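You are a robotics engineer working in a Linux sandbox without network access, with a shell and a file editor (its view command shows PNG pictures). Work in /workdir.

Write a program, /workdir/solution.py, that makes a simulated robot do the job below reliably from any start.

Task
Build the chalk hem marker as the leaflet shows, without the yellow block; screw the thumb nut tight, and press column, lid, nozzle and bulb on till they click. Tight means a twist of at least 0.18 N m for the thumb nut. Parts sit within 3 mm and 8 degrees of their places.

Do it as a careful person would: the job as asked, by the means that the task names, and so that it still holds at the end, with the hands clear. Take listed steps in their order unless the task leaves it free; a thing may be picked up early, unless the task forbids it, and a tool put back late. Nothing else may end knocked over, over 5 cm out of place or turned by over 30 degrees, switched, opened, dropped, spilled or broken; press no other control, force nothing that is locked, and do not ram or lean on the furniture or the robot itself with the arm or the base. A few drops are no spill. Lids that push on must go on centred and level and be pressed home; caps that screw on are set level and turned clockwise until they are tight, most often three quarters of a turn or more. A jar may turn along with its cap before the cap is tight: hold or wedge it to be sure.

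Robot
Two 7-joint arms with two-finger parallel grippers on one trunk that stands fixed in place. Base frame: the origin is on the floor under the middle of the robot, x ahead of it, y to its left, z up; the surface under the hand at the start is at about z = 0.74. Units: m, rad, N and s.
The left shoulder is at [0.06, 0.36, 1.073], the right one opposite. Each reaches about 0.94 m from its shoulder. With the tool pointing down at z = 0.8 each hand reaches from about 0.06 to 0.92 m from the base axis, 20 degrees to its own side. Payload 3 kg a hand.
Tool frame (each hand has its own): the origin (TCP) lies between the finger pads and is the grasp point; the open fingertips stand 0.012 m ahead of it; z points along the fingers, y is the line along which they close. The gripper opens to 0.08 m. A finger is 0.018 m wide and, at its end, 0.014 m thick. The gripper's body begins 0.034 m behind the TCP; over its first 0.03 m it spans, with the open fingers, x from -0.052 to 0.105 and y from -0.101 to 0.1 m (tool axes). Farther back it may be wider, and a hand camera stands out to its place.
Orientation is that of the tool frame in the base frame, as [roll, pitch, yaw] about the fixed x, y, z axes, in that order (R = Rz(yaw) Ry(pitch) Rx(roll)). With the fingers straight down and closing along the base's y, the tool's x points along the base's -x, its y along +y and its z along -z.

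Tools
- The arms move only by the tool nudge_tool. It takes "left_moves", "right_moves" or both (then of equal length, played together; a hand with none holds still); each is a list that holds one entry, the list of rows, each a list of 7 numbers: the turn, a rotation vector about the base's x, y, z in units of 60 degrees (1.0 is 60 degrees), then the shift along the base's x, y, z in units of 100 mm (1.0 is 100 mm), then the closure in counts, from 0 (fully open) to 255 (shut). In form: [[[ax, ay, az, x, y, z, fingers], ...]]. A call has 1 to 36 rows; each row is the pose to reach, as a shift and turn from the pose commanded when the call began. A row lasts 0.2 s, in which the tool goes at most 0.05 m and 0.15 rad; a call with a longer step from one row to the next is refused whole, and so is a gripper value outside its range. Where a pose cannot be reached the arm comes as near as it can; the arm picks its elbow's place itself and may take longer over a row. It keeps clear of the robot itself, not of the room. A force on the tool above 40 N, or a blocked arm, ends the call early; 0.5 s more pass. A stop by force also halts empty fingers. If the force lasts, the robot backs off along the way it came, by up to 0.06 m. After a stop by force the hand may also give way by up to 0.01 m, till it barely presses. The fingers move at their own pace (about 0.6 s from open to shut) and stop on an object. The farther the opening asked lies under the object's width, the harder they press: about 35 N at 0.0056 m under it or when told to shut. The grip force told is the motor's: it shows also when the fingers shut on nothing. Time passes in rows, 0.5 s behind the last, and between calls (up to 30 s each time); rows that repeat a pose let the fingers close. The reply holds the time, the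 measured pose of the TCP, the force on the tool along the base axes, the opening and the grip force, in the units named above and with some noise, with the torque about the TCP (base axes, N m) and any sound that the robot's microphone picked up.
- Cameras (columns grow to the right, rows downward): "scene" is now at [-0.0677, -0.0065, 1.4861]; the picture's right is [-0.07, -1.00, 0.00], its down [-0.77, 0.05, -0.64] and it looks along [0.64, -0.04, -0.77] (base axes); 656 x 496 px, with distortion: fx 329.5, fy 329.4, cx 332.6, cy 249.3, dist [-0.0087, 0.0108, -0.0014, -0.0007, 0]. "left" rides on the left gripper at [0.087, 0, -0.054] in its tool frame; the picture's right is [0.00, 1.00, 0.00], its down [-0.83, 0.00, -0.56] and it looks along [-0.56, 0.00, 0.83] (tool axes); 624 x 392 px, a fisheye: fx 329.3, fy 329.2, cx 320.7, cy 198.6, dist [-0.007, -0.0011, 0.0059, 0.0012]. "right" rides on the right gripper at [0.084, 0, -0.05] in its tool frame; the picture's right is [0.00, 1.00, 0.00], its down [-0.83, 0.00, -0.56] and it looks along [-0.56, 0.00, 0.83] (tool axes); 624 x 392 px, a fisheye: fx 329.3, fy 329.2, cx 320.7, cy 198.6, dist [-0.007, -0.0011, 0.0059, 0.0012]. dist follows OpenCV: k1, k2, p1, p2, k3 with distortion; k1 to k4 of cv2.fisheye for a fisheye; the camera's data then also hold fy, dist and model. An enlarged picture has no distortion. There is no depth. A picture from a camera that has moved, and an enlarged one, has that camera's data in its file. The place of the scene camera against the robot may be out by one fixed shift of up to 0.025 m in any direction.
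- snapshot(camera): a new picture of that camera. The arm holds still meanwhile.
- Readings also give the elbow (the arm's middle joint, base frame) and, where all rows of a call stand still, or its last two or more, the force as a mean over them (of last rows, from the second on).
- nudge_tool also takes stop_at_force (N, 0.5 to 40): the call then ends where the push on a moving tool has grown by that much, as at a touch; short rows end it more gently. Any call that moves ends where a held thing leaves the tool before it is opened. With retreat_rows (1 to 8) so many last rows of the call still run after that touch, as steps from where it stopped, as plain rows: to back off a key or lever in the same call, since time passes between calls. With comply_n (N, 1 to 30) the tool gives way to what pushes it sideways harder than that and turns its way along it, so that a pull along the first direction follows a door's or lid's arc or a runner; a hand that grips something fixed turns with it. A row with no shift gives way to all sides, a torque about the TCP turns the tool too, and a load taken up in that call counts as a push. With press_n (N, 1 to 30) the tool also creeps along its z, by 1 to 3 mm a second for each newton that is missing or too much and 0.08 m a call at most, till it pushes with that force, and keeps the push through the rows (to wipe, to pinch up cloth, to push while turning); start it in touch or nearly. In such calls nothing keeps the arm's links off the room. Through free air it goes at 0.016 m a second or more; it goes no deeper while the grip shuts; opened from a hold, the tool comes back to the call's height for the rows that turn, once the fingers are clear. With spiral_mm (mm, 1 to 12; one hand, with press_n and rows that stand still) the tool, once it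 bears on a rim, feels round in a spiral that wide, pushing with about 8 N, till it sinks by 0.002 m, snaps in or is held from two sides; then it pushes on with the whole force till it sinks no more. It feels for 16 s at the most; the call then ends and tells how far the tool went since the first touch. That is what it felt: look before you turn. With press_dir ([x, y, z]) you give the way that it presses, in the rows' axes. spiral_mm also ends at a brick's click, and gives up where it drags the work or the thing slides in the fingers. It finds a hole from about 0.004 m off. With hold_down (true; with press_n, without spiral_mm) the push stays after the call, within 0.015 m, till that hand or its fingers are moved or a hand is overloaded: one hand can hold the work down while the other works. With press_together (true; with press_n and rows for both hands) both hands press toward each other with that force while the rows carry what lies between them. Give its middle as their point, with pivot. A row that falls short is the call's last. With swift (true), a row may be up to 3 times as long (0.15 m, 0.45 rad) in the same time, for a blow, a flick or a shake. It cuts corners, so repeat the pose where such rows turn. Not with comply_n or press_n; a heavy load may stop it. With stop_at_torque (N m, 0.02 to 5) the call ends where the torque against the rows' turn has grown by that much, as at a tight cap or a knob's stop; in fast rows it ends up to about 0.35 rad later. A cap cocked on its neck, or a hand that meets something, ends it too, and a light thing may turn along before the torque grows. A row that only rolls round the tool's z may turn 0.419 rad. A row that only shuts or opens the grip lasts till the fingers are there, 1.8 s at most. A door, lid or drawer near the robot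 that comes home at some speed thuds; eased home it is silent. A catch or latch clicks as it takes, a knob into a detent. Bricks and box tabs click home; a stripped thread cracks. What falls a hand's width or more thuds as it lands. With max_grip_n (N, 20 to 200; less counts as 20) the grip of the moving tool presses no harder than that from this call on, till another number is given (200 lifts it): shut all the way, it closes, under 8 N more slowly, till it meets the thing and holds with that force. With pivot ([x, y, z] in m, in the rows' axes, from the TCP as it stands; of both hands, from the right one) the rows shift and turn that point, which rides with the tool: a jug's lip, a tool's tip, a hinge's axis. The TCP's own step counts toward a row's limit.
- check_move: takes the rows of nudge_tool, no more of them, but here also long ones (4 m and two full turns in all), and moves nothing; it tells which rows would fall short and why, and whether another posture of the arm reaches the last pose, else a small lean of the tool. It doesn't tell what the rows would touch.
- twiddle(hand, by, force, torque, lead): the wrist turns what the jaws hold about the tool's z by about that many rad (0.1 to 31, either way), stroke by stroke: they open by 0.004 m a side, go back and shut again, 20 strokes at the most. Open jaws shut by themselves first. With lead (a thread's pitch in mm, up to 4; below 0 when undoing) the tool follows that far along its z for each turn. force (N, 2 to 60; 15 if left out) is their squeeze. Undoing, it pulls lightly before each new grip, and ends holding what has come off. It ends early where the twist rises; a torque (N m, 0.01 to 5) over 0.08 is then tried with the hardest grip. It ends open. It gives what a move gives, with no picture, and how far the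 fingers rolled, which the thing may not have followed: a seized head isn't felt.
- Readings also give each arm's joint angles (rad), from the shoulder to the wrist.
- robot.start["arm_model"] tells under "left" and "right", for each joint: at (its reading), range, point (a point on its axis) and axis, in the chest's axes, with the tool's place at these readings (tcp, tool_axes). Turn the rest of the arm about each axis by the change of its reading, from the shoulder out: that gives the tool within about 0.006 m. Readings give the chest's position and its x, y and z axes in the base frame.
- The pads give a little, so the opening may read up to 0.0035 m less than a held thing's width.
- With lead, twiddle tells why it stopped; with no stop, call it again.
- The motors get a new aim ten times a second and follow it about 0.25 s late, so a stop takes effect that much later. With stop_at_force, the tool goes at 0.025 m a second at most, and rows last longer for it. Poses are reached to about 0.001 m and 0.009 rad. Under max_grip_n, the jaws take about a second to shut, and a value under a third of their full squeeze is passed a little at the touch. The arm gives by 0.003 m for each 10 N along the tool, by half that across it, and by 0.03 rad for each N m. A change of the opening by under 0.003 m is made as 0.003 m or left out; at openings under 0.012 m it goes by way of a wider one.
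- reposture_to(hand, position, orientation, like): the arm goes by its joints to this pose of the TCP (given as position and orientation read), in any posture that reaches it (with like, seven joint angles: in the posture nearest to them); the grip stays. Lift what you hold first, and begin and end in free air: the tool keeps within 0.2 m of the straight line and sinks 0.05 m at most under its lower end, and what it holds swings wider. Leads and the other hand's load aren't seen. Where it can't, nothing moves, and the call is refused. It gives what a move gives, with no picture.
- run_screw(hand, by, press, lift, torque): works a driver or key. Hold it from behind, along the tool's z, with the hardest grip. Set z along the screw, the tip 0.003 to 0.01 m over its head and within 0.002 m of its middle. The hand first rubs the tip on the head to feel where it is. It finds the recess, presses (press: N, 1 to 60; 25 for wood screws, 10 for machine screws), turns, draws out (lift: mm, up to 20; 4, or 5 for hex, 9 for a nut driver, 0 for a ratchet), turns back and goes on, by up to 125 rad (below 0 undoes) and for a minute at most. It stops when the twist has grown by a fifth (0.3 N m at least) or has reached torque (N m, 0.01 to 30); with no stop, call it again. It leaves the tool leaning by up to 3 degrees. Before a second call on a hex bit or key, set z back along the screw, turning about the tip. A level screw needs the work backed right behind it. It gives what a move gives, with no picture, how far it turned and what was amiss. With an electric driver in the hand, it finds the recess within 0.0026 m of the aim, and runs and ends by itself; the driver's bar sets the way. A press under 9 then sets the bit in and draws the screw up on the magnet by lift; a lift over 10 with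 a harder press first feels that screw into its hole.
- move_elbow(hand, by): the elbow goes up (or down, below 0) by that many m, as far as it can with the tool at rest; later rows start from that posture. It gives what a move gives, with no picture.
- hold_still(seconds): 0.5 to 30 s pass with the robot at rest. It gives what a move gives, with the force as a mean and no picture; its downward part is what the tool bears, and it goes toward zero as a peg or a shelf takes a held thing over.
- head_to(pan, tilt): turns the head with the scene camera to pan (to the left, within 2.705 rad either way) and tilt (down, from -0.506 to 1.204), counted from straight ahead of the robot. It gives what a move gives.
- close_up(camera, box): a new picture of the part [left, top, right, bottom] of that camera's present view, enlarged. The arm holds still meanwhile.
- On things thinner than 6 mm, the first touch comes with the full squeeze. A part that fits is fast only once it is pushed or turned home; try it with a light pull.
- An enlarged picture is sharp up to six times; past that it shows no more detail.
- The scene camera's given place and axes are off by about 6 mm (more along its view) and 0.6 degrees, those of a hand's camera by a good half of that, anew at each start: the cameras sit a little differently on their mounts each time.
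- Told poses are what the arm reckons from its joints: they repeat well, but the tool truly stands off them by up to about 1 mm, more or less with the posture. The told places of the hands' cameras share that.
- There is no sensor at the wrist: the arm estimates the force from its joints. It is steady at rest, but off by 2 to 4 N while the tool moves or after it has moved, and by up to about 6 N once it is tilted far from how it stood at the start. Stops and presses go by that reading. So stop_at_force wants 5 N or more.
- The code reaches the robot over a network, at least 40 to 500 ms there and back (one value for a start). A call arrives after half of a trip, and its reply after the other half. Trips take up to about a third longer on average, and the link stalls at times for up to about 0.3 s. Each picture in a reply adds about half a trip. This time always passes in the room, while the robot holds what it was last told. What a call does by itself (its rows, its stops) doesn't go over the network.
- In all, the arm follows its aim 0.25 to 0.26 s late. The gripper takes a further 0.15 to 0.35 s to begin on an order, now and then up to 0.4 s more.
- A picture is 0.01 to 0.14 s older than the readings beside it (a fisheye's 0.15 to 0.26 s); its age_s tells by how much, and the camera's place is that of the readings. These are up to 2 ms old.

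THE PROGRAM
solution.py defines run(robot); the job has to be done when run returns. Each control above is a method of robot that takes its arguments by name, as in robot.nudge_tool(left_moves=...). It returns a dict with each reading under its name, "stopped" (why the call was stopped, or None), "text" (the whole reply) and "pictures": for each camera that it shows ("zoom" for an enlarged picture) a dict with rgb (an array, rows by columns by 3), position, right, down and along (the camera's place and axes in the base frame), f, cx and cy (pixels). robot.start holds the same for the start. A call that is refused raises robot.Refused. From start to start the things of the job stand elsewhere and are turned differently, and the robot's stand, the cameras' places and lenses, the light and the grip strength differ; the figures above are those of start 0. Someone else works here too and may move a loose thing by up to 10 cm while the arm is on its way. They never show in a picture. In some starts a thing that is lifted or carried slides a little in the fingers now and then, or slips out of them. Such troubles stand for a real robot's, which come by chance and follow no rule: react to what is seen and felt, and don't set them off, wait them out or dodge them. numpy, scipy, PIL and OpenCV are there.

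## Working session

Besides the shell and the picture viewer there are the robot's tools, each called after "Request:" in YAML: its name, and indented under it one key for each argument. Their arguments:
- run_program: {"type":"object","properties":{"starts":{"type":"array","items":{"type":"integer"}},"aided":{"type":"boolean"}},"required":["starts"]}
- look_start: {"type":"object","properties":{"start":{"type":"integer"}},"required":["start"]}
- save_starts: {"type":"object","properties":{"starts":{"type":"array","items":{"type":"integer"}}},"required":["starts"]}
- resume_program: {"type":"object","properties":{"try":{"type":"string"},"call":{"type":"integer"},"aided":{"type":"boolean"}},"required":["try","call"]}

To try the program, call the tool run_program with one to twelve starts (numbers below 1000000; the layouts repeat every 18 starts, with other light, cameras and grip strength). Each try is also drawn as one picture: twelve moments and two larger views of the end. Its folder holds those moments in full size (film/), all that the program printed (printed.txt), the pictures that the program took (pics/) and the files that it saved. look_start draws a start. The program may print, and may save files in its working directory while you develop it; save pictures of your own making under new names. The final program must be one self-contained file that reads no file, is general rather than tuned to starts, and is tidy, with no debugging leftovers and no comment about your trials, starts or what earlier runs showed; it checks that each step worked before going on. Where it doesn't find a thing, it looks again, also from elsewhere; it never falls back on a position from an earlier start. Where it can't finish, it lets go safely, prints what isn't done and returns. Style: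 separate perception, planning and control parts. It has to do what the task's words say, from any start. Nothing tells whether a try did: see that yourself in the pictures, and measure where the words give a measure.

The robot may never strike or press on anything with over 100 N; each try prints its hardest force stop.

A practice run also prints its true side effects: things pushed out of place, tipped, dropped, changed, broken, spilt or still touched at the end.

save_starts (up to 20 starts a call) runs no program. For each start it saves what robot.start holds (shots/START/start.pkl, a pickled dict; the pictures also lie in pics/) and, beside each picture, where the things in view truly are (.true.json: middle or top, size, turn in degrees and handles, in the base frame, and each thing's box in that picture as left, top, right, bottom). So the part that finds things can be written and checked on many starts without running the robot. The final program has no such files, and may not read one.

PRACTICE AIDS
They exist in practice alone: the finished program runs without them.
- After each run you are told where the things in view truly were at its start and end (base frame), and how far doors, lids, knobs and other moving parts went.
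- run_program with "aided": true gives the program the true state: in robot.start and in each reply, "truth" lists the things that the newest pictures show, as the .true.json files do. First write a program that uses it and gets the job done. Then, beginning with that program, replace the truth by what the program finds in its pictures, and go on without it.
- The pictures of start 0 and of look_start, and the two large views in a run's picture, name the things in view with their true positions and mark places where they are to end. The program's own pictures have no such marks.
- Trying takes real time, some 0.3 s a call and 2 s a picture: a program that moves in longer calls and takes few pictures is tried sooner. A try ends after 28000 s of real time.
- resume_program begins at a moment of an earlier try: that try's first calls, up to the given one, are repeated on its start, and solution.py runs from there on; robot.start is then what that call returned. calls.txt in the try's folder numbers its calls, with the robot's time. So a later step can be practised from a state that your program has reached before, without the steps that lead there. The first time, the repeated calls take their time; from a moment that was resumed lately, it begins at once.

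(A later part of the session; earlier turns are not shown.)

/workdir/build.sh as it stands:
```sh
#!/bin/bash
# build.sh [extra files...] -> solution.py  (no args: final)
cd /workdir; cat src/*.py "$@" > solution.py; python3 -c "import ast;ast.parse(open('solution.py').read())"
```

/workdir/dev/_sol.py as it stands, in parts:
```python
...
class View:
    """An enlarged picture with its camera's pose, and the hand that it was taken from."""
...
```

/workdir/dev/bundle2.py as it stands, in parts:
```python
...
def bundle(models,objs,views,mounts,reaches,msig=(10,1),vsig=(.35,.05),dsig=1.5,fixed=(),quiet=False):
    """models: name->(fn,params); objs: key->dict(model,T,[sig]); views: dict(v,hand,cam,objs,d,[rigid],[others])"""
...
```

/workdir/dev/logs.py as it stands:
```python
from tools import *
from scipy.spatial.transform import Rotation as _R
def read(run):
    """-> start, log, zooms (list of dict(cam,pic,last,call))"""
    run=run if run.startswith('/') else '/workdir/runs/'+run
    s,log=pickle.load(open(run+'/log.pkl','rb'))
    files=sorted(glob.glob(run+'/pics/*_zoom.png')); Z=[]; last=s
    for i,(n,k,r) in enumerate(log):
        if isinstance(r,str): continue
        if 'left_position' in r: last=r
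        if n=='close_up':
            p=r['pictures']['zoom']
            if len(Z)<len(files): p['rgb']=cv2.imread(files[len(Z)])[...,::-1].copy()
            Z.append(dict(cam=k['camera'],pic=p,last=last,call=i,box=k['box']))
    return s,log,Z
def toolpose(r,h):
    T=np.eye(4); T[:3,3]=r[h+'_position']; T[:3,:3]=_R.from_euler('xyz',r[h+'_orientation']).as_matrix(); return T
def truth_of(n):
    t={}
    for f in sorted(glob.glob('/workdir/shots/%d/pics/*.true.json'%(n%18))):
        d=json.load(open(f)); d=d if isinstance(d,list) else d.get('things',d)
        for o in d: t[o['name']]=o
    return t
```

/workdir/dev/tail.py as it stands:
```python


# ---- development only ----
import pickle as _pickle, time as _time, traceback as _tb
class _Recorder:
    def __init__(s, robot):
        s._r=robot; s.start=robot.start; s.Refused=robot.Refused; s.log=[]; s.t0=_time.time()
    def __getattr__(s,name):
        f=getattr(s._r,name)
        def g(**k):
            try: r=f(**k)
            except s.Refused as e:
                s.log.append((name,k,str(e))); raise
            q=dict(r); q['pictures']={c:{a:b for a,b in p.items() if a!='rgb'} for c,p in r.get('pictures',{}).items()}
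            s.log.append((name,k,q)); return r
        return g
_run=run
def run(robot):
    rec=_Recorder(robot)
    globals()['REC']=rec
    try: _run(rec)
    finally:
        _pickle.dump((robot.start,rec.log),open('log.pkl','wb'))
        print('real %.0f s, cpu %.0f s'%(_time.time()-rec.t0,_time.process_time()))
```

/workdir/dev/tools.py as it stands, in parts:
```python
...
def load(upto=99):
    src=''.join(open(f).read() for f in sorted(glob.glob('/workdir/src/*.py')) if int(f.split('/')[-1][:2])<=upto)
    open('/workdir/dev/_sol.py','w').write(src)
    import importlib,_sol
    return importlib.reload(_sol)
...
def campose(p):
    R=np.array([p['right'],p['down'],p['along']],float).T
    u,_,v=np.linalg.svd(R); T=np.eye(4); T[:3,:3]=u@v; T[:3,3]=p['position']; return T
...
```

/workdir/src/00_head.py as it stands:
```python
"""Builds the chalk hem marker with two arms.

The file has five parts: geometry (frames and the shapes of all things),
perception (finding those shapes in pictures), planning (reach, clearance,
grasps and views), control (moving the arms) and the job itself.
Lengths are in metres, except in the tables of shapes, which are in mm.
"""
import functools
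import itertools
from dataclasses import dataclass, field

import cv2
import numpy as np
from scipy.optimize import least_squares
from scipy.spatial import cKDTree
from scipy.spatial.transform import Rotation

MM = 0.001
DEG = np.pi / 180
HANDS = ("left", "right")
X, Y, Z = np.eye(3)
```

Request:
run_program:
  starts: [1,2,4,5,6,8,9,10]
  aided: true

```text
start 1: the program ran to its end; ended at 56 s after 25 calls; force stops 0; side effects: none; picture: runs/007_start1/film.png
truly, at the start (base frame, m): hem marker base middle [0.682, 0.056, 0.763], turned -91.0 degrees; blue gauge block middle [0.468, 0.281, 0.758], turned 67.0 degrees; red gauge block middle [0.655, 0.438, 0.756], turned 74.0 degrees; marker carriage middle [0.519, 0.048, 0.764], turned 165.0 degrees; top sleeve middle [0.531, 0.24, 0.76], turned 8.0 degrees; chalk jar middle [0.568, -0.109, 0.77], turned -18.0 degrees; chalk sieve middle [0.719, -0.154, 0.755], turned -79.0 degrees; feed pipe middle [0.73, -0.27, 0.759], turned 29.0 degrees; scale column middle [0.735, 0.204, 0.811], turned -91.0 degrees; thumb nut middle [0.513, 0.419, 0.754], turned 20.0 degrees; jar lid middle [0.568, -0.231, 0.756], turned 179.0 degrees; fan nozzle middle [0.524, -0.28, 0.76], turned -173.0 degrees; puffer bulb middle [0.781, -0.1, 0.766], turned -110.0 degrees; yellow gauge block middle [0.737, 0.294, 0.759], turned -81.0 degrees; hem marker work board middle [0.642, 0.056, 0.75], turned -91.0 degrees
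truly, at the end (base frame, m): hem marker base middle [0.682, 0.056, 0.763], turned -91.0 degrees; blue gauge block middle [0.468, 0.281, 0.758], turned 67.0 degrees; red gauge block middle [0.655, 0.438, 0.756], turned 74.0 degrees; marker carriage middle [0.519, 0.048, 0.764], turned 165.0 degrees; top sleeve middle [0.531, 0.24, 0.76], turned 8.0 degrees; chalk jar middle [0.568, -0.109, 0.77], turned -18.0 degrees; chalk sieve middle [0.719, -0.154, 0.755], turned -79.0 degrees; feed pipe middle [0.73, -0.27, 0.759], turned 29.0 degrees; scale column middle [0.735, 0.204, 0.811], turned -91.0 degrees; thumb nut middle [0.513, 0.419, 0.754], turned 20.0 degrees; jar lid middle [0.568, -0.231, 0.756], turned 179.0 degrees; fan nozzle middle [0.524, -0.28, 0.76], turned -173.0 degrees; puffer bulb middle [0.781, -0.1, 0.766], turned -110.0 degrees
real 64 s, cpu 2 s

start 2: the program ran to its end; ended at 64 s after 25 calls; force stops 0; side effects: none; picture: runs/007_start2/film.png
truly, at the start (base frame, m): hem marker base middle [0.636, -0.081, 0.763], turned -89.0 degrees; blue gauge block middle [0.678, 0.329, 0.76], turned 32.0 degrees; red gauge block middle [0.467, 0.247, 0.756], turned -9.0 degrees; marker carriage middle [0.527, -0.257, 0.764], turned 87.0 degrees; top sleeve middle [0.456, 0.035, 0.76], turned 172.0 degrees; chalk jar middle [0.443, -0.179, 0.77], turned -24.0 degrees; chalk sieve middle [0.61, -0.406, 0.755], turned 23.0 degrees; feed pipe middle [0.5, -0.382, 0.759], turned 3.0 degrees; scale column middle [0.684, 0.07, 0.811], turned -89.0 degrees; thumb nut middle [0.589, 0.267, 0.754], turned 96.0 degrees; jar lid middle [0.595, -0.462, 0.756], turned 11.0 degrees; fan nozzle middle [0.732, -0.329, 0.76],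 turned 106.0 degrees; puffer bulb middle [0.489, -0.055, 0.766], turned -154.0 degrees; yellow gauge block middle [0.683, 0.16, 0.759], turned -79.0 degrees; hem marker work board middle [0.596, -0.081, 0.75], turned -89.0 degrees
truly, at the end (base frame, m): hem marker base middle [0.636, -0.081, 0.763], turned -89.0 degrees; blue gauge block middle [0.678, 0.329, 0.76], turned 32.0 degrees; red gauge block middle [0.467, 0.247, 0.756], turned -9.0 degrees; marker carriage middle [0.527, -0.257, 0.764], turned 87.0 degrees; top sleeve middle [0.456, 0.035, 0.76], turned 172.0 degrees; chalk jar middle [0.443, -0.179, 0.77], turned -24.0 degrees; chalk sieve middle [0.61, -0.406, 0.755], turned 23.0 degrees; feed pipe middle [0.5, -0.382, 0.759], turned 3.0 degrees; scale column middle [0.684, 0.07, 0.811], turned -89.0 degrees; thumb nut middle [0.589, 0.267, 0.754], turned 96.0 degrees; jar lid middle [0.595, -0.462, 0.756], turned 11.0 degrees; fan nozzle middle [0.732, -0.329, 0.76], turned 106.0 degrees; puffer bulb middle [0.489, -0.055, 0.766], turned -154.0 degrees
real 67 s, cpu 2 s

start 4: the program ran to its end; ended at 57 s after 25 calls; force stops 0; side effects: none; picture: runs/007_start4/film.png
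truly, at the start (base frame, m): hem marker base middle [0.583, -0.05, 0.763], turned -91.0 degrees; blue gauge block middle [0.674, 0.311, 0.763], turned 129.0 degrees; red gauge block middle [0.565, 0.168, 0.756], turned 99.0 degrees; marker carriage middle [0.419, -0.07, 0.764], turned 157.0 degrees; top sleeve middle [0.394, 0.065, 0.76], turned -103.0 degrees; chalk jar middle [0.53, -0.166, 0.77], turned -122.0 degrees; chalk sieve middle [0.589, -0.368, 0.755], turned 57.0 degrees; feed pipe middle [0.508, -0.348, 0.759], turned -8.0 degrees; scale column middle [0.637, 0.099, 0.811], turned -91.0 degrees; thumb nut middle [0.713, 0.194, 0.753], turned 40.0 degrees; jar lid middle [0.433, -0.424, 0.756], turned -71.0 degrees; fan nozzle middle [0.503, -0.426, 0.76], turned -158.0 degrees; puffer bulb middle [0.698, 0.12, 0.766], turned -91.0 degrees; yellow gauge block middle [0.638, 0.189, 0.759], turned -81.0 degrees; hem marker work board middle [0.543, -0.05, 0.75], turned -91.0 degrees
truly, at the end (base frame, m): hem marker base middle [0.583, -0.05, 0.763], turned -91.0 degrees; blue gauge block middle [0.674, 0.311, 0.763], turned 129.0 degrees; red gauge block middle [0.565, 0.168, 0.756], turned 99.0 degrees; marker carriage middle [0.419, -0.07, 0.764], turned 157.0 degrees; top sleeve middle [0.394, 0.065, 0.76], turned -103.0 degrees; chalk jar middle [0.53, -0.166, 0.77], turned -122.0 degrees; chalk sieve middle [0.589, -0.368, 0.755], turned 57.0 degrees; feed pipe middle [0.508, -0.348, 0.759], turned -8.0 degrees; scale column middle [0.637, 0.099, 0.811], turned -91.0 degrees; thumb nut middle [0.713, 0.194, 0.753], turned 40.0 degrees; jar lid middle [0.433, -0.424, 0.756], turned -71.0 degrees; fan nozzle middle [0.503, -0.426, 0.76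], turned -158.0 degrees; puffer bulb middle [0.698, 0.12, 0.766], turned -91.0 degrees
real 66 s, cpu 2 s

start 5: the program ran to its end; ended at 53 s after 25 calls; force stops 0; side effects: none; picture: runs/007_start5/film.png
truly, at the start (base frame, m): hem marker base middle [0.735, 0.06, 0.763], turned -90.0 degrees; blue gauge block middle [0.572, 0.281, 0.763], turned -38.0 degrees; red gauge block middle [0.794, 0.41, 0.756], turned -148.0 degrees; marker carriage middle [0.581, 0.148, 0.764], turned -87.0 degrees; top sleeve middle [0.829, 0.12, 0.76], turned 20.0 degrees; chalk jar middle [0.545, -0.084, 0.77], turned -156.0 degrees; chalk sieve middle [0.658, -0.268, 0.755], turned 115.0 degrees; feed pipe middle [0.86, -0.175, 0.755], turned 165.0 degrees; scale column middle [0.785, 0.21, 0.811], turned -90.0 degrees; thumb nut middle [0.761, 0.357, 0.754], turned 140.0 degrees; jar lid middle [0.737, -0.327, 0.756], turned 14.0 degrees; fan nozzle middle [0.659, -0.17, 0.76], turned -74.0 degrees; puffer bulb middle [0.846, -0.073, 0.766], turned 102.0 degrees; hem marker work board middle [0.695, 0.06, 0.75], turned -90.0 degrees; yellow gauge block middle [0.785, 0.3, 0.759], turned -80.0 degrees
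truly, at the end (base frame, m): hem marker base middle [0.735, 0.06, 0.763], turned -90.0 degrees; blue gauge block middle [0.572, 0.281, 0.763], turned -38.0 degrees; red gauge block middle [0.794, 0.41, 0.756], turned -148.0 degrees; marker carriage middle [0.581, 0.148, 0.764], turned -87.0 degrees; top sleeve middle [0.829, 0.12, 0.76], turned 20.0 degrees; chalk jar middle [0.545, -0.084, 0.77], turned -156.0 degrees; chalk sieve middle [0.658, -0.268, 0.755], turned 115.0 degrees; feed pipe middle [0.86, -0.175, 0.755], turned 165.0 degrees; scale column middle [0.785, 0.21, 0.811], turned -90.0 degrees; thumb nut middle [0.761, 0.357, 0.754], turned 140.0 degrees; jar lid middle [0.737, -0.327, 0.756], turned 14.0 degrees; fan nozzle middle [0.659, -0.17, 0.76], turned -74.0 degrees; puffer bulb middle [0.846, -0.073, 0.766], turned 102.0 degrees
real 65 s, cpu 2 s

start 6: the program ran to its end; ended at 52 s after 25 calls; force stops 0; side effects: none; picture: runs/007_start6/film.png
truly, at the start (base frame, m): hem marker base middle [0.676, -0.076, 0.763], turned -23.0 degrees; blue gauge block middle [0.533, 0.297, 0.763], turned 23.0 degrees; red gauge block middle [0.545, 0.346, 0.756], turned -140.0 degrees; marker carriage middle [0.493, 0.044, 0.764], turned -89.0 degrees; top sleeve middle [0.555, 0.16, 0.76], turned -102.0 degrees; chalk jar middle [0.467, -0.193, 0.765], turned -116.0 degrees; chalk sieve middle [0.824, -0.246, 0.746], turned -27.0 degrees; feed pipe middle [0.514, -0.336, 0.759], turned 125.0 degrees; scale column middle [0.735, 0.11, 0.811], turned -90.0 degrees; thumb nut middle [0.76, 0.337, 0.754], turned 107.0 degrees; jar lid middle [0.62, -0.307, 0.756], turned 39.0 degrees; fan nozzle middle [0.587, -0.447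, 0.758], turned -78.0 degrees; puffer bulb middle [0.859, -0.225, 0.757], turned 180.0 degrees; yellow gauge block middle [0.735, 0.2, 0.759], turned -80.0 degrees; hem marker work board middle [0.645, -0.04, 0.75], turned -90.0 degrees
truly, at the end (base frame, m): hem marker base middle [0.676, -0.076, 0.763], turned -23.0 degrees; blue gauge block middle [0.533, 0.297, 0.763], turned 23.0 degrees; red gauge block middle [0.545, 0.346, 0.756], turned -140.0 degrees; marker carriage middle [0.493, 0.044, 0.764], turned -89.0 degrees; top sleeve middle [0.555, 0.16, 0.76], turned -102.0 degrees; chalk jar middle [0.467, -0.193, 0.765], turned -116.0 degrees; chalk sieve middle [0.824, -0.246, 0.746], turned -27.0 degrees; feed pipe middle [0.514, -0.336, 0.759], turned 125.0 degrees; scale column middle [0.735, 0.11, 0.811], turned -90.0 degrees; thumb nut middle [0.76, 0.337, 0.754], turned 107.0 degrees; jar lid middle [0.62, -0.307, 0.756], turned 39.0 degrees; fan nozzle middle [0.587, -0.447, 0.758], turned -78.0 degrees; puffer bulb middle [0.859, -0.225, 0.757], turned 180.0 degrees
go right 18 None [-0.9 -0.5 -0.2] [ 0.229  0.304  0.274  1.983 -0.106  0.867  0.559]
real 62 s, cpu 2 s

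start 8: the program crashed; ended at 51 s after 24 calls; force stops 0; side effects: none; picture: runs/007_start8/film.png
truly, at the start (base frame, m): hem marker base middle [0.621, 0.062, 0.763], turned 103.0 degrees; blue gauge block middle [0.501, 0.322, 0.763], turned -2.0 degrees; red gauge block middle [0.737, 0.478, 0.756], turned 61.0 degrees; marker carriage middle [0.499, 0.116, 0.764], turned -90.0 degrees; top sleeve middle [0.438, 0.276, 0.76], turned 136.0 degrees; chalk jar middle [0.773, 0.1, 0.765], turned -174.0 degrees; chalk sieve middle [0.562, -0.217, 0.755], turned 131.0 degrees; feed pipe middle [0.621, -0.183, 0.759], turned -169.0 degrees; scale column middle [0.685, 0.26, 0.811], turned -90.0 degrees; thumb nut middle [0.482, 0.407, 0.754], turned 46.0 degrees; jar lid middle [0.557, -0.277, 0.756], turned 113.0 degrees; fan nozzle middle [0.503, -0.23, 0.76], turned -21.0 degrees; puffer bulb middle [0.771, -0.01, 0.759], turned 69.0 degrees; yellow gauge block middle [0.685, 0.35, 0.759], turned -80.0 degrees; hem marker work board middle [0.595, 0.11, 0.75], turned -90.0 degrees
truly, at the end (base frame, m): hem marker base middle [0.621, 0.062, 0.763], turned 103.0 degrees; blue gauge block middle [0.501, 0.322, 0.763], turned -2.0 degrees; red gauge block middle [0.737, 0.478, 0.756], turned 61.0 degrees; marker carriage middle [0.499, 0.116, 0.764], turned -90.0 degrees; top sleeve middle [0.438, 0.276, 0.76], turned 136.0 degrees; chalk jar middle [0.773, 0.1, 0.765], turned -174.0 degrees; chalk sieve middle [0.562, -0.217, 0.755], turned 131.0 degrees; feed pipe middle [0.621, -0.183, 0.759], turned -169.0 degrees; scale column middle [0.685, 0.26, 0.811], turned -90.0 degrees; thumb nut middle [0.482, 0.407, 0.754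], turned 46.0 degrees; jar lid middle [0.557, -0.277, 0.756], turned 113.0 degrees; fan nozzle middle [0.503, -0.23, 0.76], turned -21.0 degrees; puffer bulb middle [0.771, -0.01, 0.759], turned 69.0 degrees; hem marker work board middle [0.595, 0.11, 0.75], turned -90.0 degrees; yellow gauge block middle [0.685, 0.35, 0.759], turned -80.0 degrees; hem marker leaflet middle [0.934, 0.188, 0.873], turned -96.0 degrees
real 63 s, cpu 2 s
Traceback (most recent call last):
  File "solution.py", line 1270, in run
    try: _run(rec)
         ~~~~^^^^^
  File "solution.py", line 1249, in run
    go(a,w,park[h])
    ~~^^^^^^^^^^^^^
  File "solution.py", line 1229, in go
    r=arm.follow(rows,settle=5)
  File "solution.py", line 1187, in follow
    poses = list(poses) + [poses[-1]] * settle
            ~~~~^^^^^^^
TypeError: 'NoneType' object is not iterable

start 9: the program ran to its end; ended at 57 s after 26 calls; force stops 0; side effects: none; picture: runs/007_start9/film.png
truly, at the start (base frame, m): hem marker base middle [0.585, -0.04, 0.763], turned -90.0 degrees; blue gauge block middle [0.529, 0.263, 0.763], turned -15.0 degrees; red gauge block middle [0.715, 0.197, 0.753], turned 158.0 degrees; marker carriage middle [0.692, -0.036, 0.764], turned -88.0 degrees; top sleeve middle [0.388, 0.094, 0.76], turned -159.0 degrees; chalk jar middle [0.669, -0.166, 0.77], turned -35.0 degrees; chalk sieve middle [0.56, -0.432, 0.755], turned 98.0 degrees; feed pipe middle [0.629, -0.376, 0.759], turned 28.0 degrees; scale column middle [0.635, 0.11, 0.811], turned -90.0 degrees; thumb nut middle [0.412, 0.215, 0.754], turned -82.0 degrees; jar lid middle [0.45, -0.365, 0.756], turned 28.0 degrees; fan nozzle middle [0.563, -0.313, 0.76], turned -2.0 degrees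; puffer bulb middle [0.446, -0.029, 0.766], turned -5.0 degrees; yellow gauge block middle [0.635, 0.2, 0.759], turned -80.0 degrees; hem marker work board middle [0.545, -0.04, 0.75], turned -90.0 degrees; hem marker leaflet middle [0.862, 0.015, 0.873], turned -87.0 degrees
truly, at the end (base frame, m): hem marker base middle [0.585, -0.04, 0.763], turned -90.0 degrees; blue gauge block middle [0.529, 0.263, 0.763], turned -15.0 degrees; red gauge block middle [0.715, 0.197, 0.753], turned 158.0 degrees; marker carriage middle [0.692, -0.036, 0.764], turned -88.0 degrees; top sleeve middle [0.388, 0.094, 0.76], turned -159.0 degrees; chalk jar middle [0.669, -0.166, 0.77], turned -35.0 degrees; chalk sieve middle [0.56, -0.432, 0.755], turned 98.0 degrees; feed pipe middle [0.629, -0.376, 0.759], turned 28.0 degrees; scale column middle [0.635, 0.11, 0.811], turned -90.0 degrees; thumb nut middle [0.412, 0.215, 0.754], turned -82.0 degrees; jar lid middle [0.45, -0.365, 0.756], turned 28.0 degrees; fan nozzle middle [0.563, -0.313, 0.76], turned -2.0 degrees; puffer bulb middle [0.446, -0.029, 0.766], turned -5.0 degrees
real 60 s, cpu 2 s

start 10: the program ran to its end; ended at 59 s after 25 calls; force stops 0; side effects: none; picture: runs/007_start10/film.png
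truly, at the start (base frame, m): hem marker base middle [0.682, 0.047, 0.763], turned -90.0 degrees; blue gauge block middle [0.633, 0.404, 0.763], turned 19.0 degrees; red gauge block middle [0.721, 0.41, 0.756], turned 12.0 degrees; marker carriage middle [0.519, 0.052, 0.764], turned -136.0 degrees; top sleeve middle [0.643, -0.072, 0.76], turned -19.0 degrees; chalk jar middle [0.49, 0.159, 0.77], turned -165.0 degrees; chalk sieve middle [0.673, -0.261, 0.755], turned -10.0 degrees; feed pipe middle [0.504, -0.214, 0.759], turned -66.0 degrees; scale column middle [0.732, 0.197, 0.811], turned -90.0 degrees; thumb nut middle [0.538, 0.333, 0.754], turned 75.0 degrees; jar lid middle [0.799, -0.195, 0.756], turned 36.0 degrees; fan nozzle middle [0.723, -0.295, 0.76], turned 168.0 degrees; puffer bulb middle [0.861, 0.067, 0.757], turned 116.0 degrees; yellow gauge block middle [0.732, 0.287, 0.759], turned -80.0 degrees; hem marker work board middle [0.642, 0.047, 0.75], turned -90.0 degrees
truly, at the end (base frame, m): hem marker base middle [0.682, 0.047, 0.763], turned -90.0 degrees; blue gauge block middle [0.633, 0.404, 0.763], turned 19.0 degrees; red gauge block middle [0.721, 0.41, 0.756], turned 12.0 degrees; marker carriage middle [0.519, 0.052, 0.764], turned -136.0 degrees; top sleeve middle [0.643, -0.072, 0.76], turned -19.0 degrees; chalk jar middle [0.49, 0.159, 0.77], turned -165.0 degrees; chalk sieve middle [0.673, -0.261, 0.755], turned -10.0 degrees; feed pipe middle [0.504, -0.214, 0.759], turned -66.0 degrees; scale column middle [0.732, 0.197, 0.811], turned -90.0 degrees; thumb nut middle [0.538, 0.333, 0.754], turned 75.0 degrees; jar lid middle [0.799, -0.195, 0.756], turned 36.0 degrees; fan nozzle middle [0.723, -0.295, 0.76],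 turned 168.0 degrees; puffer bulb middle [0.861, 0.067, 0.757], turned 116.0 degrees
real 65 s, cpu 2 s
```

```bash
cd /workdir; sed -i 's/    r=arm.follow(rows,settle=5)/    if rows is None: print("NO ROUTE",arm.joints,arm.aim.round(3).tolist(),goal.round(3).tolist()); return\n    r=arm.follow(rows,settle=5)/' dev/x_gather.py; ./build.sh dev/x_gather.py dev/tail.py
```

```text
(no output)
```

Request:
run_program:
  starts: [11,12,13,14,15,16,17]
  aided: true

```text
start 11: the program ran to its end; ended at 41 s after 24 calls; force stops 0; side effects: none; picture: runs/008_start11/film.png
truly, at the start (base frame, m): hem marker base middle [0.585, 0.01, 0.763], turned -90.0 degrees; blue gauge block middle [0.694, 0.239, 0.763], turned -121.0 degrees; red gauge block middle [0.41, 0.296, 0.756], turned -44.0 degrees; marker carriage middle [0.425, 0.023, 0.764], turned -130.0 degrees; top sleeve middle [0.396, -0.08, 0.76], turned -150.0 degrees; chalk jar middle [0.393, -0.173, 0.77], turned -148.0 degrees; chalk sieve middle [0.469, -0.283, 0.755], turned -42.0 degrees; feed pipe middle [0.52, -0.383, 0.755], turned 151.0 degrees; scale column middle [0.635, 0.16, 0.811], turned -90.0 degrees; thumb nut middle [0.564, 0.237, 0.754], turned -19.0 degrees; jar lid middle [0.622, -0.372, 0.756], turned -145.0 degrees; fan nozzle middle [0.534, -0.253, 0.76], turned -84.0 degrees; puffer bulb middle [0.777, -0.002, 0.757], turned -118.0 degrees; hem marker work board middle [0.545, 0.01, 0.75], turned -90.0 degrees; yellow gauge block middle [0.635, 0.25, 0.759], turned -80.0 degrees; hem marker leaflet middle [0.896, -0.014, 0.873], turned -99.0 degrees
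truly, at the end (base frame, m): hem marker base middle [0.585, 0.01, 0.763], turned -90.0 degrees; blue gauge block middle [0.694, 0.239, 0.763], turned -121.0 degrees; red gauge block middle [0.41, 0.296, 0.756], turned -44.0 degrees; marker carriage middle [0.425, 0.023, 0.764], turned -130.0 degrees; top sleeve middle [0.396, -0.08, 0.76], turned -150.0 degrees; chalk jar middle [0.393, -0.173, 0.77], turned -148.0 degrees; chalk sieve middle [0.469, -0.283, 0.755], turned -42.0 degrees; feed pipe middle [0.52, -0.383, 0.755], turned 151.0 degrees; scale column middle [0.635, 0.16, 0.811], turned -90.0 degrees; thumb nut middle [0.564, 0.237, 0.754], turned -19.0 degrees; jar lid middle [0.622, -0.372, 0.756], turned -145.0 degrees; fan nozzle middle [0.534, -0.253, 0.76], turned -84.0 degrees; puffer bulb middle [0.777, -0.002, 0.757], turned -118.0 degrees; hem marker work board middle [0.545, 0.01, 0.75], turned -90.0 degrees; hem marker leaflet middle [0.896, -0.014, 0.873], turned -99.0 degrees; yellow gauge block middle [0.635, 0.25, 0.759], turned -80.0 degrees
NO ROUTE [ 0.22   1.206  0.71   0.845 -0.525  1.677 -2.751] [[0.852, -0.342, -0.397, 0.651], [-0.31, -0.94, 0.145, -0.014], [-0.423, -0.0, -0.906, 0.854], [0.0, 0.0, 0.0, 1.0]] [[-1.0, 0.0, 0.0, 0.36], [0.0, 1.0, 0.0, 0.48], [0.0, 0.0, -1.0, 1.08], [0.0, 0.0, 0.0, 1.0]]
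go right 19 None [-18.9 -67.4 123.1] [ 0.316 -0.091  0.297  2.145  0.03   1.084  0.597]
go right 27 None [-86.4 -54.8 202.9] [ 0.33  -0.035  0.297  2.086 -0.024  1.079  0.229]
go right 18 None [-71.5  14.1 226.2] [ 0.33  -0.03   0.297  2.084 -0.026  1.075  0.223]
real 59 s, cpu 2 s

start 12: the program ran to its end; ended at 43 s after 25 calls; force stops 1, the hardest at 51 N; side effects: none; picture: runs/008_start12/film.png
truly, at the start (base frame, m): hem marker base middle [0.537, -0.036, 0.763], turned -88.0 degrees; blue gauge block middle [0.357, 0.218, 0.763], turned 162.0 degrees; red gauge block middle [0.43, 0.209, 0.756], turned -98.0 degrees; marker carriage middle [0.406, 0.11, 0.764], turned 177.0 degrees; top sleeve middle [0.568, 0.161, 0.76], turned -64.0 degrees; chalk jar middle [0.356, -0.09, 0.77], turned -13.0 degrees; chalk sieve middle [0.477, -0.243, 0.755], turned 72.0 degrees; feed pipe middle [0.355, -0.283, 0.759], turned -174.0 degrees; scale column middle [0.582, 0.116, 0.811], turned -88.0 degrees; thumb nut middle [0.549, 0.289, 0.754], turned 107.0 degrees; jar lid middle [0.383, -0.371, 0.756], turned 1.0 degrees; fan nozzle middle [0.597, -0.368, 0.76], turned -176.0 degrees; puffer bulb middle [0.625, -0.12, 0.766], turned 129.0 degrees; yellow gauge block middle [0.579, 0.206, 0.759], turned -78.0 degrees; hem marker work board middle [0.497, -0.037, 0.75], turned -88.0 degrees; hem marker leaflet middle [0.812, 0.065, 0.873], turned -94.0 degrees
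truly, at the end (base frame, m): hem marker base middle [0.537, -0.036, 0.763], turned -88.0 degrees; blue gauge block middle [0.357, 0.218, 0.763], turned 162.0 degrees; red gauge block middle [0.43, 0.209, 0.756], turned -98.0 degrees; marker carriage middle [0.406, 0.11, 0.764], turned 177.0 degrees; top sleeve middle [0.568, 0.161, 0.76], turned -64.0 degrees; chalk jar middle [0.356, -0.09, 0.77], turned -13.0 degrees; chalk sieve middle [0.477, -0.243, 0.755], turned 72.0 degrees; feed pipe middle [0.355, -0.283, 0.759], turned -174.0 degrees; scale column middle [0.582, 0.116, 0.811], turned -88.0 degrees; thumb nut middle [0.549, 0.289, 0.754], turned 107.0 degrees; jar lid middle [0.383, -0.371, 0.756], turned 1.0 degrees; fan nozzle middle [0.597, -0.368, 0.76], turned -176.0 degrees; puffer bulb middle [0.625, -0.12, 0.766], turned 129.0 degrees; hem marker leaflet middle [0.812, 0.065, 0.873], turned -94.0 degrees; hem marker work board middle [0.497, -0.037, 0.75], turned -88.0 degrees; yellow gauge block middle [0.579, 0.206, 0.759], turned -78.0 degrees
go left 34 None [ 241.5 -540.2  -18.3] [ 0.442  1.093  0.717  0.428 -0.452  2.107 -2.714]
go right 18 None [ -8.2 -37.9 122. ] [ 0.262 -0.218  0.356  2.276  0.086  1.075  0.569]
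go right 27 None [-92.1 -37.3 201.8] [ 0.262 -0.218  0.356  2.276  0.086  1.073  0.567]
go right 21 stopped in row 12 (right hand): the force on the tool passed its limit at 51 N (the readings are from after the stop) (hand on the other arm); the commanded pose is now the measured one [-17.9   0.4 220.4] [ 0.37  -0.215  0.087  2.382  0.45   0.75  -0.986]
go right 11 None [-1.8  2.6  1.5] [-0.276 -0.737 -0.094  2.704 -0.058  1.189 -0.337]
real 65 s, cpu 1 s

start 13: the program ran to its end; ended at 60 s after 25 calls; force stops 0; side effects: none; picture: runs/008_start13/film.png
truly, at the start (base frame, m): hem marker base middle [0.69, 0.117, 0.763], turned -88.0 degrees; blue gauge block middle [0.724, 0.478, 0.763], turned 79.0 degrees; red gauge block middle [0.508, 0.385, 0.756], turned -61.0 degrees; marker carriage middle [0.554, 0.107, 0.764], turned -164.0 degrees; top sleeve middle [0.535, 0.2, 0.76], turned 16.0 degrees; chalk jar middle [0.8, 0.05, 0.77], turned 42.0 degrees; chalk sieve middle [0.518, -0.222, 0.755], turned 58.0 degrees; feed pipe middle [0.802, -0.123, 0.759], turned -171.0 degrees; scale column middle [0.736, 0.268, 0.811], turned -88.0 degrees; thumb nut middle [0.59, 0.324, 0.754], turned -147.0 degrees; jar lid middle [0.751, -0.202, 0.756], turned -165.0 degrees; fan nozzle middle [0.6, -0.173, 0.76], turned 133.0 degrees; puffer bulb middle [0.609, -0.061, 0.766], turned -105.0 degrees; hem marker work board middle [0.65, 0.116, 0.75], turned -88.0 degrees; yellow gauge block middle [0.734, 0.358, 0.759], turned -78.0 degrees
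truly, at the end (base frame, m): hem marker base middle [0.69, 0.117, 0.763], turned -88.0 degrees; blue gauge block middle [0.724, 0.478, 0.763], turned 79.0 degrees; red gauge block middle [0.508, 0.385, 0.756], turned -61.0 degrees; marker carriage middle [0.554, 0.107, 0.764], turned -164.0 degrees; top sleeve middle [0.535, 0.2, 0.76], turned 16.0 degrees; chalk jar middle [0.8, 0.05, 0.77], turned 42.0 degrees; chalk sieve middle [0.518, -0.222, 0.755], turned 58.0 degrees; feed pipe middle [0.802, -0.123, 0.759], turned -171.0 degrees; scale column middle [0.736, 0.268, 0.811], turned -88.0 degrees; thumb nut middle [0.59, 0.324, 0.754], turned -147.0 degrees; jar lid middle [0.751, -0.202, 0.756], turned -165.0 degrees; fan nozzle middle [0.6, -0.173, 0.76], turned 133.0 degrees; puffer bulb middle [0.609, -0.061, 0.766], turned -105.0 degrees
real 73 s, cpu 1 s

start 14: the program ran to its end; ended at 55 s after 26 calls; force stops 0; side effects: none; picture: runs/008_start14/film.png
truly, at the start (base frame, m): hem marker base middle [0.537, -0.012, 0.763], turned -90.0 degrees; blue gauge block middle [0.547, 0.277, 0.763], turned 144.0 degrees; red gauge block middle [0.479, 0.329, 0.756], turned -178.0 degrees; marker carriage middle [0.349, 0.034, 0.764], turned 80.0 degrees; top sleeve middle [0.635, 0.075, 0.76], turned -82.0 degrees; chalk jar middle [0.348, -0.135, 0.77], turned -32.0 degrees; chalk sieve middle [0.459, -0.429, 0.75], turned 2.0 degrees; feed pipe middle [0.379, -0.353, 0.759], turned -64.0 degrees; scale column middle [0.587, 0.138, 0.811], turned -90.0 degrees; thumb nut middle [0.447, 0.196, 0.754], turned -178.0 degrees; jar lid middle [0.425, -0.263, 0.756], turned -166.0 degrees; fan nozzle middle [0.661, -0.298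, 0.758], turned 0.0 degrees; puffer bulb middle [0.466, -0.132, 0.766], turned 176.0 degrees; yellow gauge block middle [0.586, 0.228, 0.759], turned -80.0 degrees; hem marker work board middle [0.497, -0.013, 0.75], turned -90.0 degrees; hem marker leaflet middle [0.85, -0.082, 0.873], turned -82.0 degrees
truly, at the end (base frame, m): hem marker base middle [0.537, -0.012, 0.763], turned -90.0 degrees; blue gauge block middle [0.547, 0.277, 0.763], turned 144.0 degrees; red gauge block middle [0.479, 0.329, 0.756], turned -178.0 degrees; marker carriage middle [0.349, 0.034, 0.764], turned 80.0 degrees; top sleeve middle [0.635, 0.075, 0.76], turned -82.0 degrees; chalk jar middle [0.348, -0.135, 0.77], turned -32.0 degrees; chalk sieve middle [0.459, -0.429, 0.75], turned 2.0 degrees; feed pipe middle [0.379, -0.353, 0.759], turned -64.0 degrees; scale column middle [0.587, 0.138, 0.811], turned -90.0 degrees; thumb nut middle [0.447, 0.196, 0.754], turned -178.0 degrees; jar lid middle [0.425, -0.263, 0.756], turned -166.0 degrees; fan nozzle middle [0.661, -0.298, 0.758], turned 0.0 degrees; puffer bulb middle [0.466, -0.132, 0.766], turned 176.0 degrees
real 73 s, cpu 1 s

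start 15: the program ran to its end; ended at 56 s after 26 calls; force stops 0; side effects: none; picture: runs/008_start15/film.png
truly, at the start (base frame, m): hem marker base middle [0.54, -0.048, 0.763], turned -88.0 degrees; blue gauge block middle [0.478, 0.262, 0.763], turned 135.0 degrees; red gauge block middle [0.32, 0.222, 0.752], turned -176.0 degrees; marker carriage middle [0.374, -0.037, 0.764], turned -14.0 degrees; top sleeve middle [0.326, 0.053, 0.757], turned 138.0 degrees; chalk jar middle [0.413, 0.079, 0.77], turned -24.0 degrees; chalk sieve middle [0.495, -0.421, 0.755], turned 137.0 degrees; feed pipe middle [0.588, -0.367, 0.759], turned 87.0 degrees; scale column middle [0.585, 0.103, 0.811], turned -88.0 degrees; thumb nut middle [0.606, 0.258, 0.754], turned 143.0 degrees; jar lid middle [0.516, -0.29, 0.756], turned 162.0 degrees; fan nozzle middle [0.413, -0.301, 0.76], turned 93.0 degrees; puffer bulb middle [0.377, -0.169, 0.766], turned -152.0 degrees; yellow gauge block middle [0.582, 0.193, 0.759], turned -78.0 degrees; hem marker leaflet middle [0.849, -0.098, 0.873], turned -105.0 degrees; hem marker work board middle [0.5, -0.05, 0.75], turned -88.0 degrees
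truly, at the end (base frame, m): hem marker base middle [0.54, -0.048, 0.763], turned -88.0 degrees; blue gauge block middle [0.478, 0.262, 0.763], turned 135.0 degrees; red gauge block middle [0.32, 0.222, 0.752], turned -176.0 degrees; marker carriage middle [0.374, -0.037, 0.764], turned -14.0 degrees; top sleeve middle [0.326, 0.053, 0.757], turned 138.0 degrees; chalk jar middle [0.413, 0.079, 0.77], turned -24.0 degrees; chalk sieve middle [0.495, -0.421, 0.755], turned 137.0 degrees; feed pipe middle [0.588, -0.367, 0.759], turned 87.0 degrees; scale column middle [0.585, 0.103, 0.811], turned -88.0 degrees; thumb nut middle [0.606, 0.258, 0.754], turned 143.0 degrees; jar lid middle [0.516, -0.29, 0.756], turned 162.0 degrees; fan nozzle middle [0.413, -0.301, 0.76], turned 93.0 degrees; puffer bulb middle [0.377, -0.169, 0.766], turned -152.0 degrees
real 71 s, cpu 2 s

start 16: the program ran to its end; ended at 56 s after 25 calls; force stops 0; side effects: none; picture: runs/008_start16/film.png
truly, at the start (base frame, m): hem marker base middle [0.729, -0.052, 0.763], turned -90.0 degrees; blue gauge block middle [0.834, 0.183, 0.763], turned -124.0 degrees; red gauge block middle [0.64, 0.241, 0.756], turned 128.0 degrees; marker carriage middle [0.593, -0.1, 0.764], turned 71.0 degrees; top sleeve middle [0.577, 0.113, 0.76], turned -44.0 degrees; chalk jar middle [0.533, -0.219, 0.77], turned 162.0 degrees; chalk sieve middle [0.573, -0.334, 0.755], turned -137.0 degrees; feed pipe middle [0.688, -0.27, 0.759], turned -175.0 degrees; scale column middle [0.78, 0.098, 0.811], turned -90.0 degrees; thumb nut middle [0.537, 0.244, 0.754], turned 7.0 degrees; jar lid middle [0.702, -0.368, 0.756], turned -82.0 degrees; fan nozzle middle [0.775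, -0.425, 0.76], turned 72.0 degrees; puffer bulb middle [0.827, -0.166, 0.766], turned 70.0 degrees; yellow gauge block middle [0.78, 0.188, 0.759], turned -80.0 degrees; hem marker work board middle [0.689, -0.052, 0.75], turned -90.0 degrees
truly, at the end (base frame, m): hem marker base middle [0.729, -0.052, 0.763], turned -90.0 degrees; blue gauge block middle [0.834, 0.183, 0.763], turned -124.0 degrees; red gauge block middle [0.64, 0.241, 0.756], turned 128.0 degrees; marker carriage middle [0.593, -0.1, 0.764], turned 71.0 degrees; top sleeve middle [0.577, 0.113, 0.76], turned -44.0 degrees; chalk jar middle [0.533, -0.219, 0.77], turned 162.0 degrees; chalk sieve middle [0.573, -0.334, 0.755], turned -137.0 degrees; feed pipe middle [0.688, -0.27, 0.759], turned -175.0 degrees; scale column middle [0.78, 0.098, 0.811], turned -90.0 degrees; thumb nut middle [0.537, 0.244, 0.754], turned 7.0 degrees; jar lid middle [0.702, -0.368, 0.756], turned -82.0 degrees; fan nozzle middle [0.775, -0.425, 0.76], turned 72.0 degrees; puffer bulb middle [0.827, -0.166, 0.766], turned 70.0 degrees
real 71 s, cpu 2 s

start 17: the program ran to its end; ended at 56 s after 25 calls; force stops 0; side effects: none; picture: runs/008_start17/film.png
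truly, at the start (base frame, m): hem marker base middle [0.585, -0.04, 0.763], turned -90.0 degrees; blue gauge block middle [0.551, 0.276, 0.763], turned -9.0 degrees; red gauge block middle [0.555, 0.231, 0.756], turned -102.0 degrees; marker carriage middle [0.445, -0.083, 0.764], turned -113.0 degrees; top sleeve middle [0.442, 0.129, 0.76], turned -36.0 degrees; chalk jar middle [0.741, -0.2, 0.756], turned 91.0 degrees; chalk sieve middle [0.669, -0.386, 0.755], turned 107.0 degrees; feed pipe middle [0.573, -0.258, 0.759], turned -171.0 degrees; scale column middle [0.635, 0.11, 0.811], turned -90.0 degrees; thumb nut middle [0.443, 0.181, 0.754], turned -47.0 degrees; jar lid middle [0.53, -0.311, 0.756], turned -77.0 degrees; fan nozzle middle [0.558, -0.407, 0.76], turned 13.0 degrees; puffer bulb middle [0.688, 0.063, 0.766], turned -163.0 degrees; yellow gauge block middle [0.635, 0.2, 0.759], turned -80.0 degrees; hem marker work board middle [0.545, -0.04, 0.75], turned -90.0 degrees; hem marker leaflet middle [0.897, 0.022, 0.873], turned -86.0 degrees
truly, at the end (base frame, m): hem marker base middle [0.585, -0.04, 0.763], turned -90.0 degrees; blue gauge block middle [0.551, 0.276, 0.763], turned -9.0 degrees; red gauge block middle [0.555, 0.231, 0.756], turned -102.0 degrees; marker carriage middle [0.445, -0.083, 0.764], turned -113.0 degrees; top sleeve middle [0.442, 0.129, 0.76], turned -36.0 degrees; chalk jar middle [0.741, -0.2, 0.756], turned 91.0 degrees; chalk sieve middle [0.669, -0.386, 0.755], turned 107.0 degrees; feed pipe middle [0.573, -0.258, 0.759], turned -171.0 degrees; scale column middle [0.635, 0.11, 0.811], turned -90.0 degrees; thumb nut middle [0.443, 0.181, 0.754], turned -47.0 degrees; jar lid middle [0.53, -0.311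, 0.756], turned -77.0 degrees; fan nozzle middle [0.558, -0.407, 0.76], turned 13.0 degrees; puffer bulb middle [0.688, 0.063, 0.766], turned -163.0 degrees
real 74 s, cpu 1 s
```

```bash
cd /workdir/dev && python3 - <<'EOF'
from logs import *
s,log,Z=read('008_start12')
print(s['arm_model']['left']['range'])
for i,(n,k,r) in enumerate(log):
    if n=='nudge_tool' and 'left_moves' in k and i>8:
        print(i,len(k['left_moves'][0]),np.round(k['left_moves'][0][-1],2),r['left_joint angles'],r['stopped'])
        last=r
print(last['text'][:1200])
print([k for k in last])
EOF
```

```text
[[-2.86234, 2.86234], [-1.72788, 1.72788], [-2.86234, 2.86234], [0.10472, 3.03687], [-2.86234, 2.86234], [-0.57596, 3.12414], [-3.64774, 2.07694]]
9 24 [ 0.    0.    0.    0.94 -5.16 -1.23  0.  ] [0.305, 0.197, 0.494, 2.157, -0.129, 0.815, 0.878] None
11 28 [ 0.24  0.09 -2.32  0.85  0.02 -0.8   0.  ] [0.192, 0.548, 0.574, 1.934, -0.7, 0.824, -1.244] None
14 16 [-0.11  0.64 -0.96  0.65 -0.26 -0.25  0.  ] [0.23, 1.143, 0.742, 1.012, -0.497, 1.593, -2.637] None
16 26 [ 0.58 -0.34  2.28 -1.74  3.85  2.27  0.  ] [0.442, 1.093, 0.717, 0.428, -0.452, 2.107, -2.714] None
clock: 30.5
left_position: [0.6015, -0.0602, 1.0617]
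left_orientation: [3.138, 0.429, -0.354]
left_wrist_force: [1.5, -1.3, 1.3]
left_ft_torque: [0.37, -0.22, 0.27]
left_finger_gap: 0.08
left_finger_force: 0.0
left_joint angles: [0.442, 1.093, 0.717, 0.428, -0.452, 2.107, -2.714]
left_elbow: [0.3161, 0.1789, 1.1631]
left hand out of reach, approached as far as the arm can: row 7 (row 7: the arm is stretched; short by 0.019 m and 0.0 rad)
right_position: [0.3594, -0.4804, 1.0797]
right_orientation: [3.141, 0.0, 3.141]
right_wrist_force: [-1.2, -0.8, -0.4]
right_ft_torque: [0.12, -0.06, 0.01]
right_finger_gap: 0.08
right_finger_force: 0.0
right_joint angles: [-0.079, -0.763, -0.272, 2.707, -0.201, 1.185, -0.201]
right_elbow: [-0.102, -0.3699, 1.356]
left joints allow a turn about the tool's z of: [0.873, -4.887]
chest position: [-0.0001, -0.0, 1.0728]
chest axes: [[1.0, 0.0, 0.0], [0.0, 1.0, 0.0], [0.0, 0.0, 1.0]]
head pan, tilt: [-0.164, 0.937]
['stopped', 'text', 'clock', 'left_position', 'left_orientation', 'left_wrist_force', 'left_ft_torque', 'left_finger_gap', 'left_finger_force', 'left_joint angles', 'left_elbow', 'left hand out of reach, approached as far as the arm can', 'right_position', 'right_orientation', 'right_wrist_force', 'right_ft_torque', 'right_finger_gap', 'right_finger_force', 'right_joint angles', 'right_elbow', "left joints allow a turn about the tool's z of", 'chest position', 'chest axes', 'head pan, tilt', 'truth', 'pictures']
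```

```bash
cd /workdir && cat > src/35_find.py <<'EOF'
# =============================================================================
# Perception: finding things
# =============================================================================

def mosaic(views):
    """One View of all that the first one shows, with the detail of the others (same camera pose)."""
    whole = copy.copy(views[0])
    scale = np.mean([view.f for view in views[1:]]) / whole.f
    whole.f, whole.centre, whole.size = whole.f * scale, whole.centre * scale, (whole.size * scale).astype(int)
    total, weights = 0, 0
    for k, view in enumerate(views):
        zoom = whole.f / view.f
        warp = np.c_[np.eye(2) * zoom, whole.centre - view.centre * zoom]
        inner = np.zeros(view.image.shape[:2], np.uint8)
        inner[2:-2, 2:-2] = 1
        weight = np.minimum(cv2.distanceTransform(inner, cv2.DIST_L1, 3), 20) * (1.0 if k else 1e-3) + (0 if k else 1e-6)
        weight = cv2.warpAffine(weight, warp, tuple(whole.size))[..., None] + 1e-9 * (k == 0)
        total = total + weight * cv2.warpAffine(view.image, warp, tuple(whole.size), borderMode=cv2.BORDER_REPLICATE)
        weights = weights + weight
    whole.image = (total / weights).astype(np.float32)
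    return whole


EOF
sed -i 's/^import functools/import copy\nimport functools/' src/00_head.py
cat > dev/sv.py <<'EOF'
from logs import *
S=load(49)
from _sol import *
RUNS={int(r.split('start')[1]):r for r in sorted(glob.glob('/workdir/runs/00[678]_start*'))}
def scene_views(n):
    s,log,Zs=read(RUNS[n])
    return [View(z['pic'],campose(z['pic']),np.eye(4)) for z in Zs if z['cam']=='scene']
EOF
cd dev && python3 - <<'EOF'
from sv import *
t=time.time(); m=mosaic(scene_views(6)); print(time.time()-t,m.size,m.f)
cv2.imwrite('a.png',m.image[...,::-1].clip(0,255).astype(np.uint8))
EOF
```

```text
0.34369993209838867 [1574 1204] 1274.4333333333334
```

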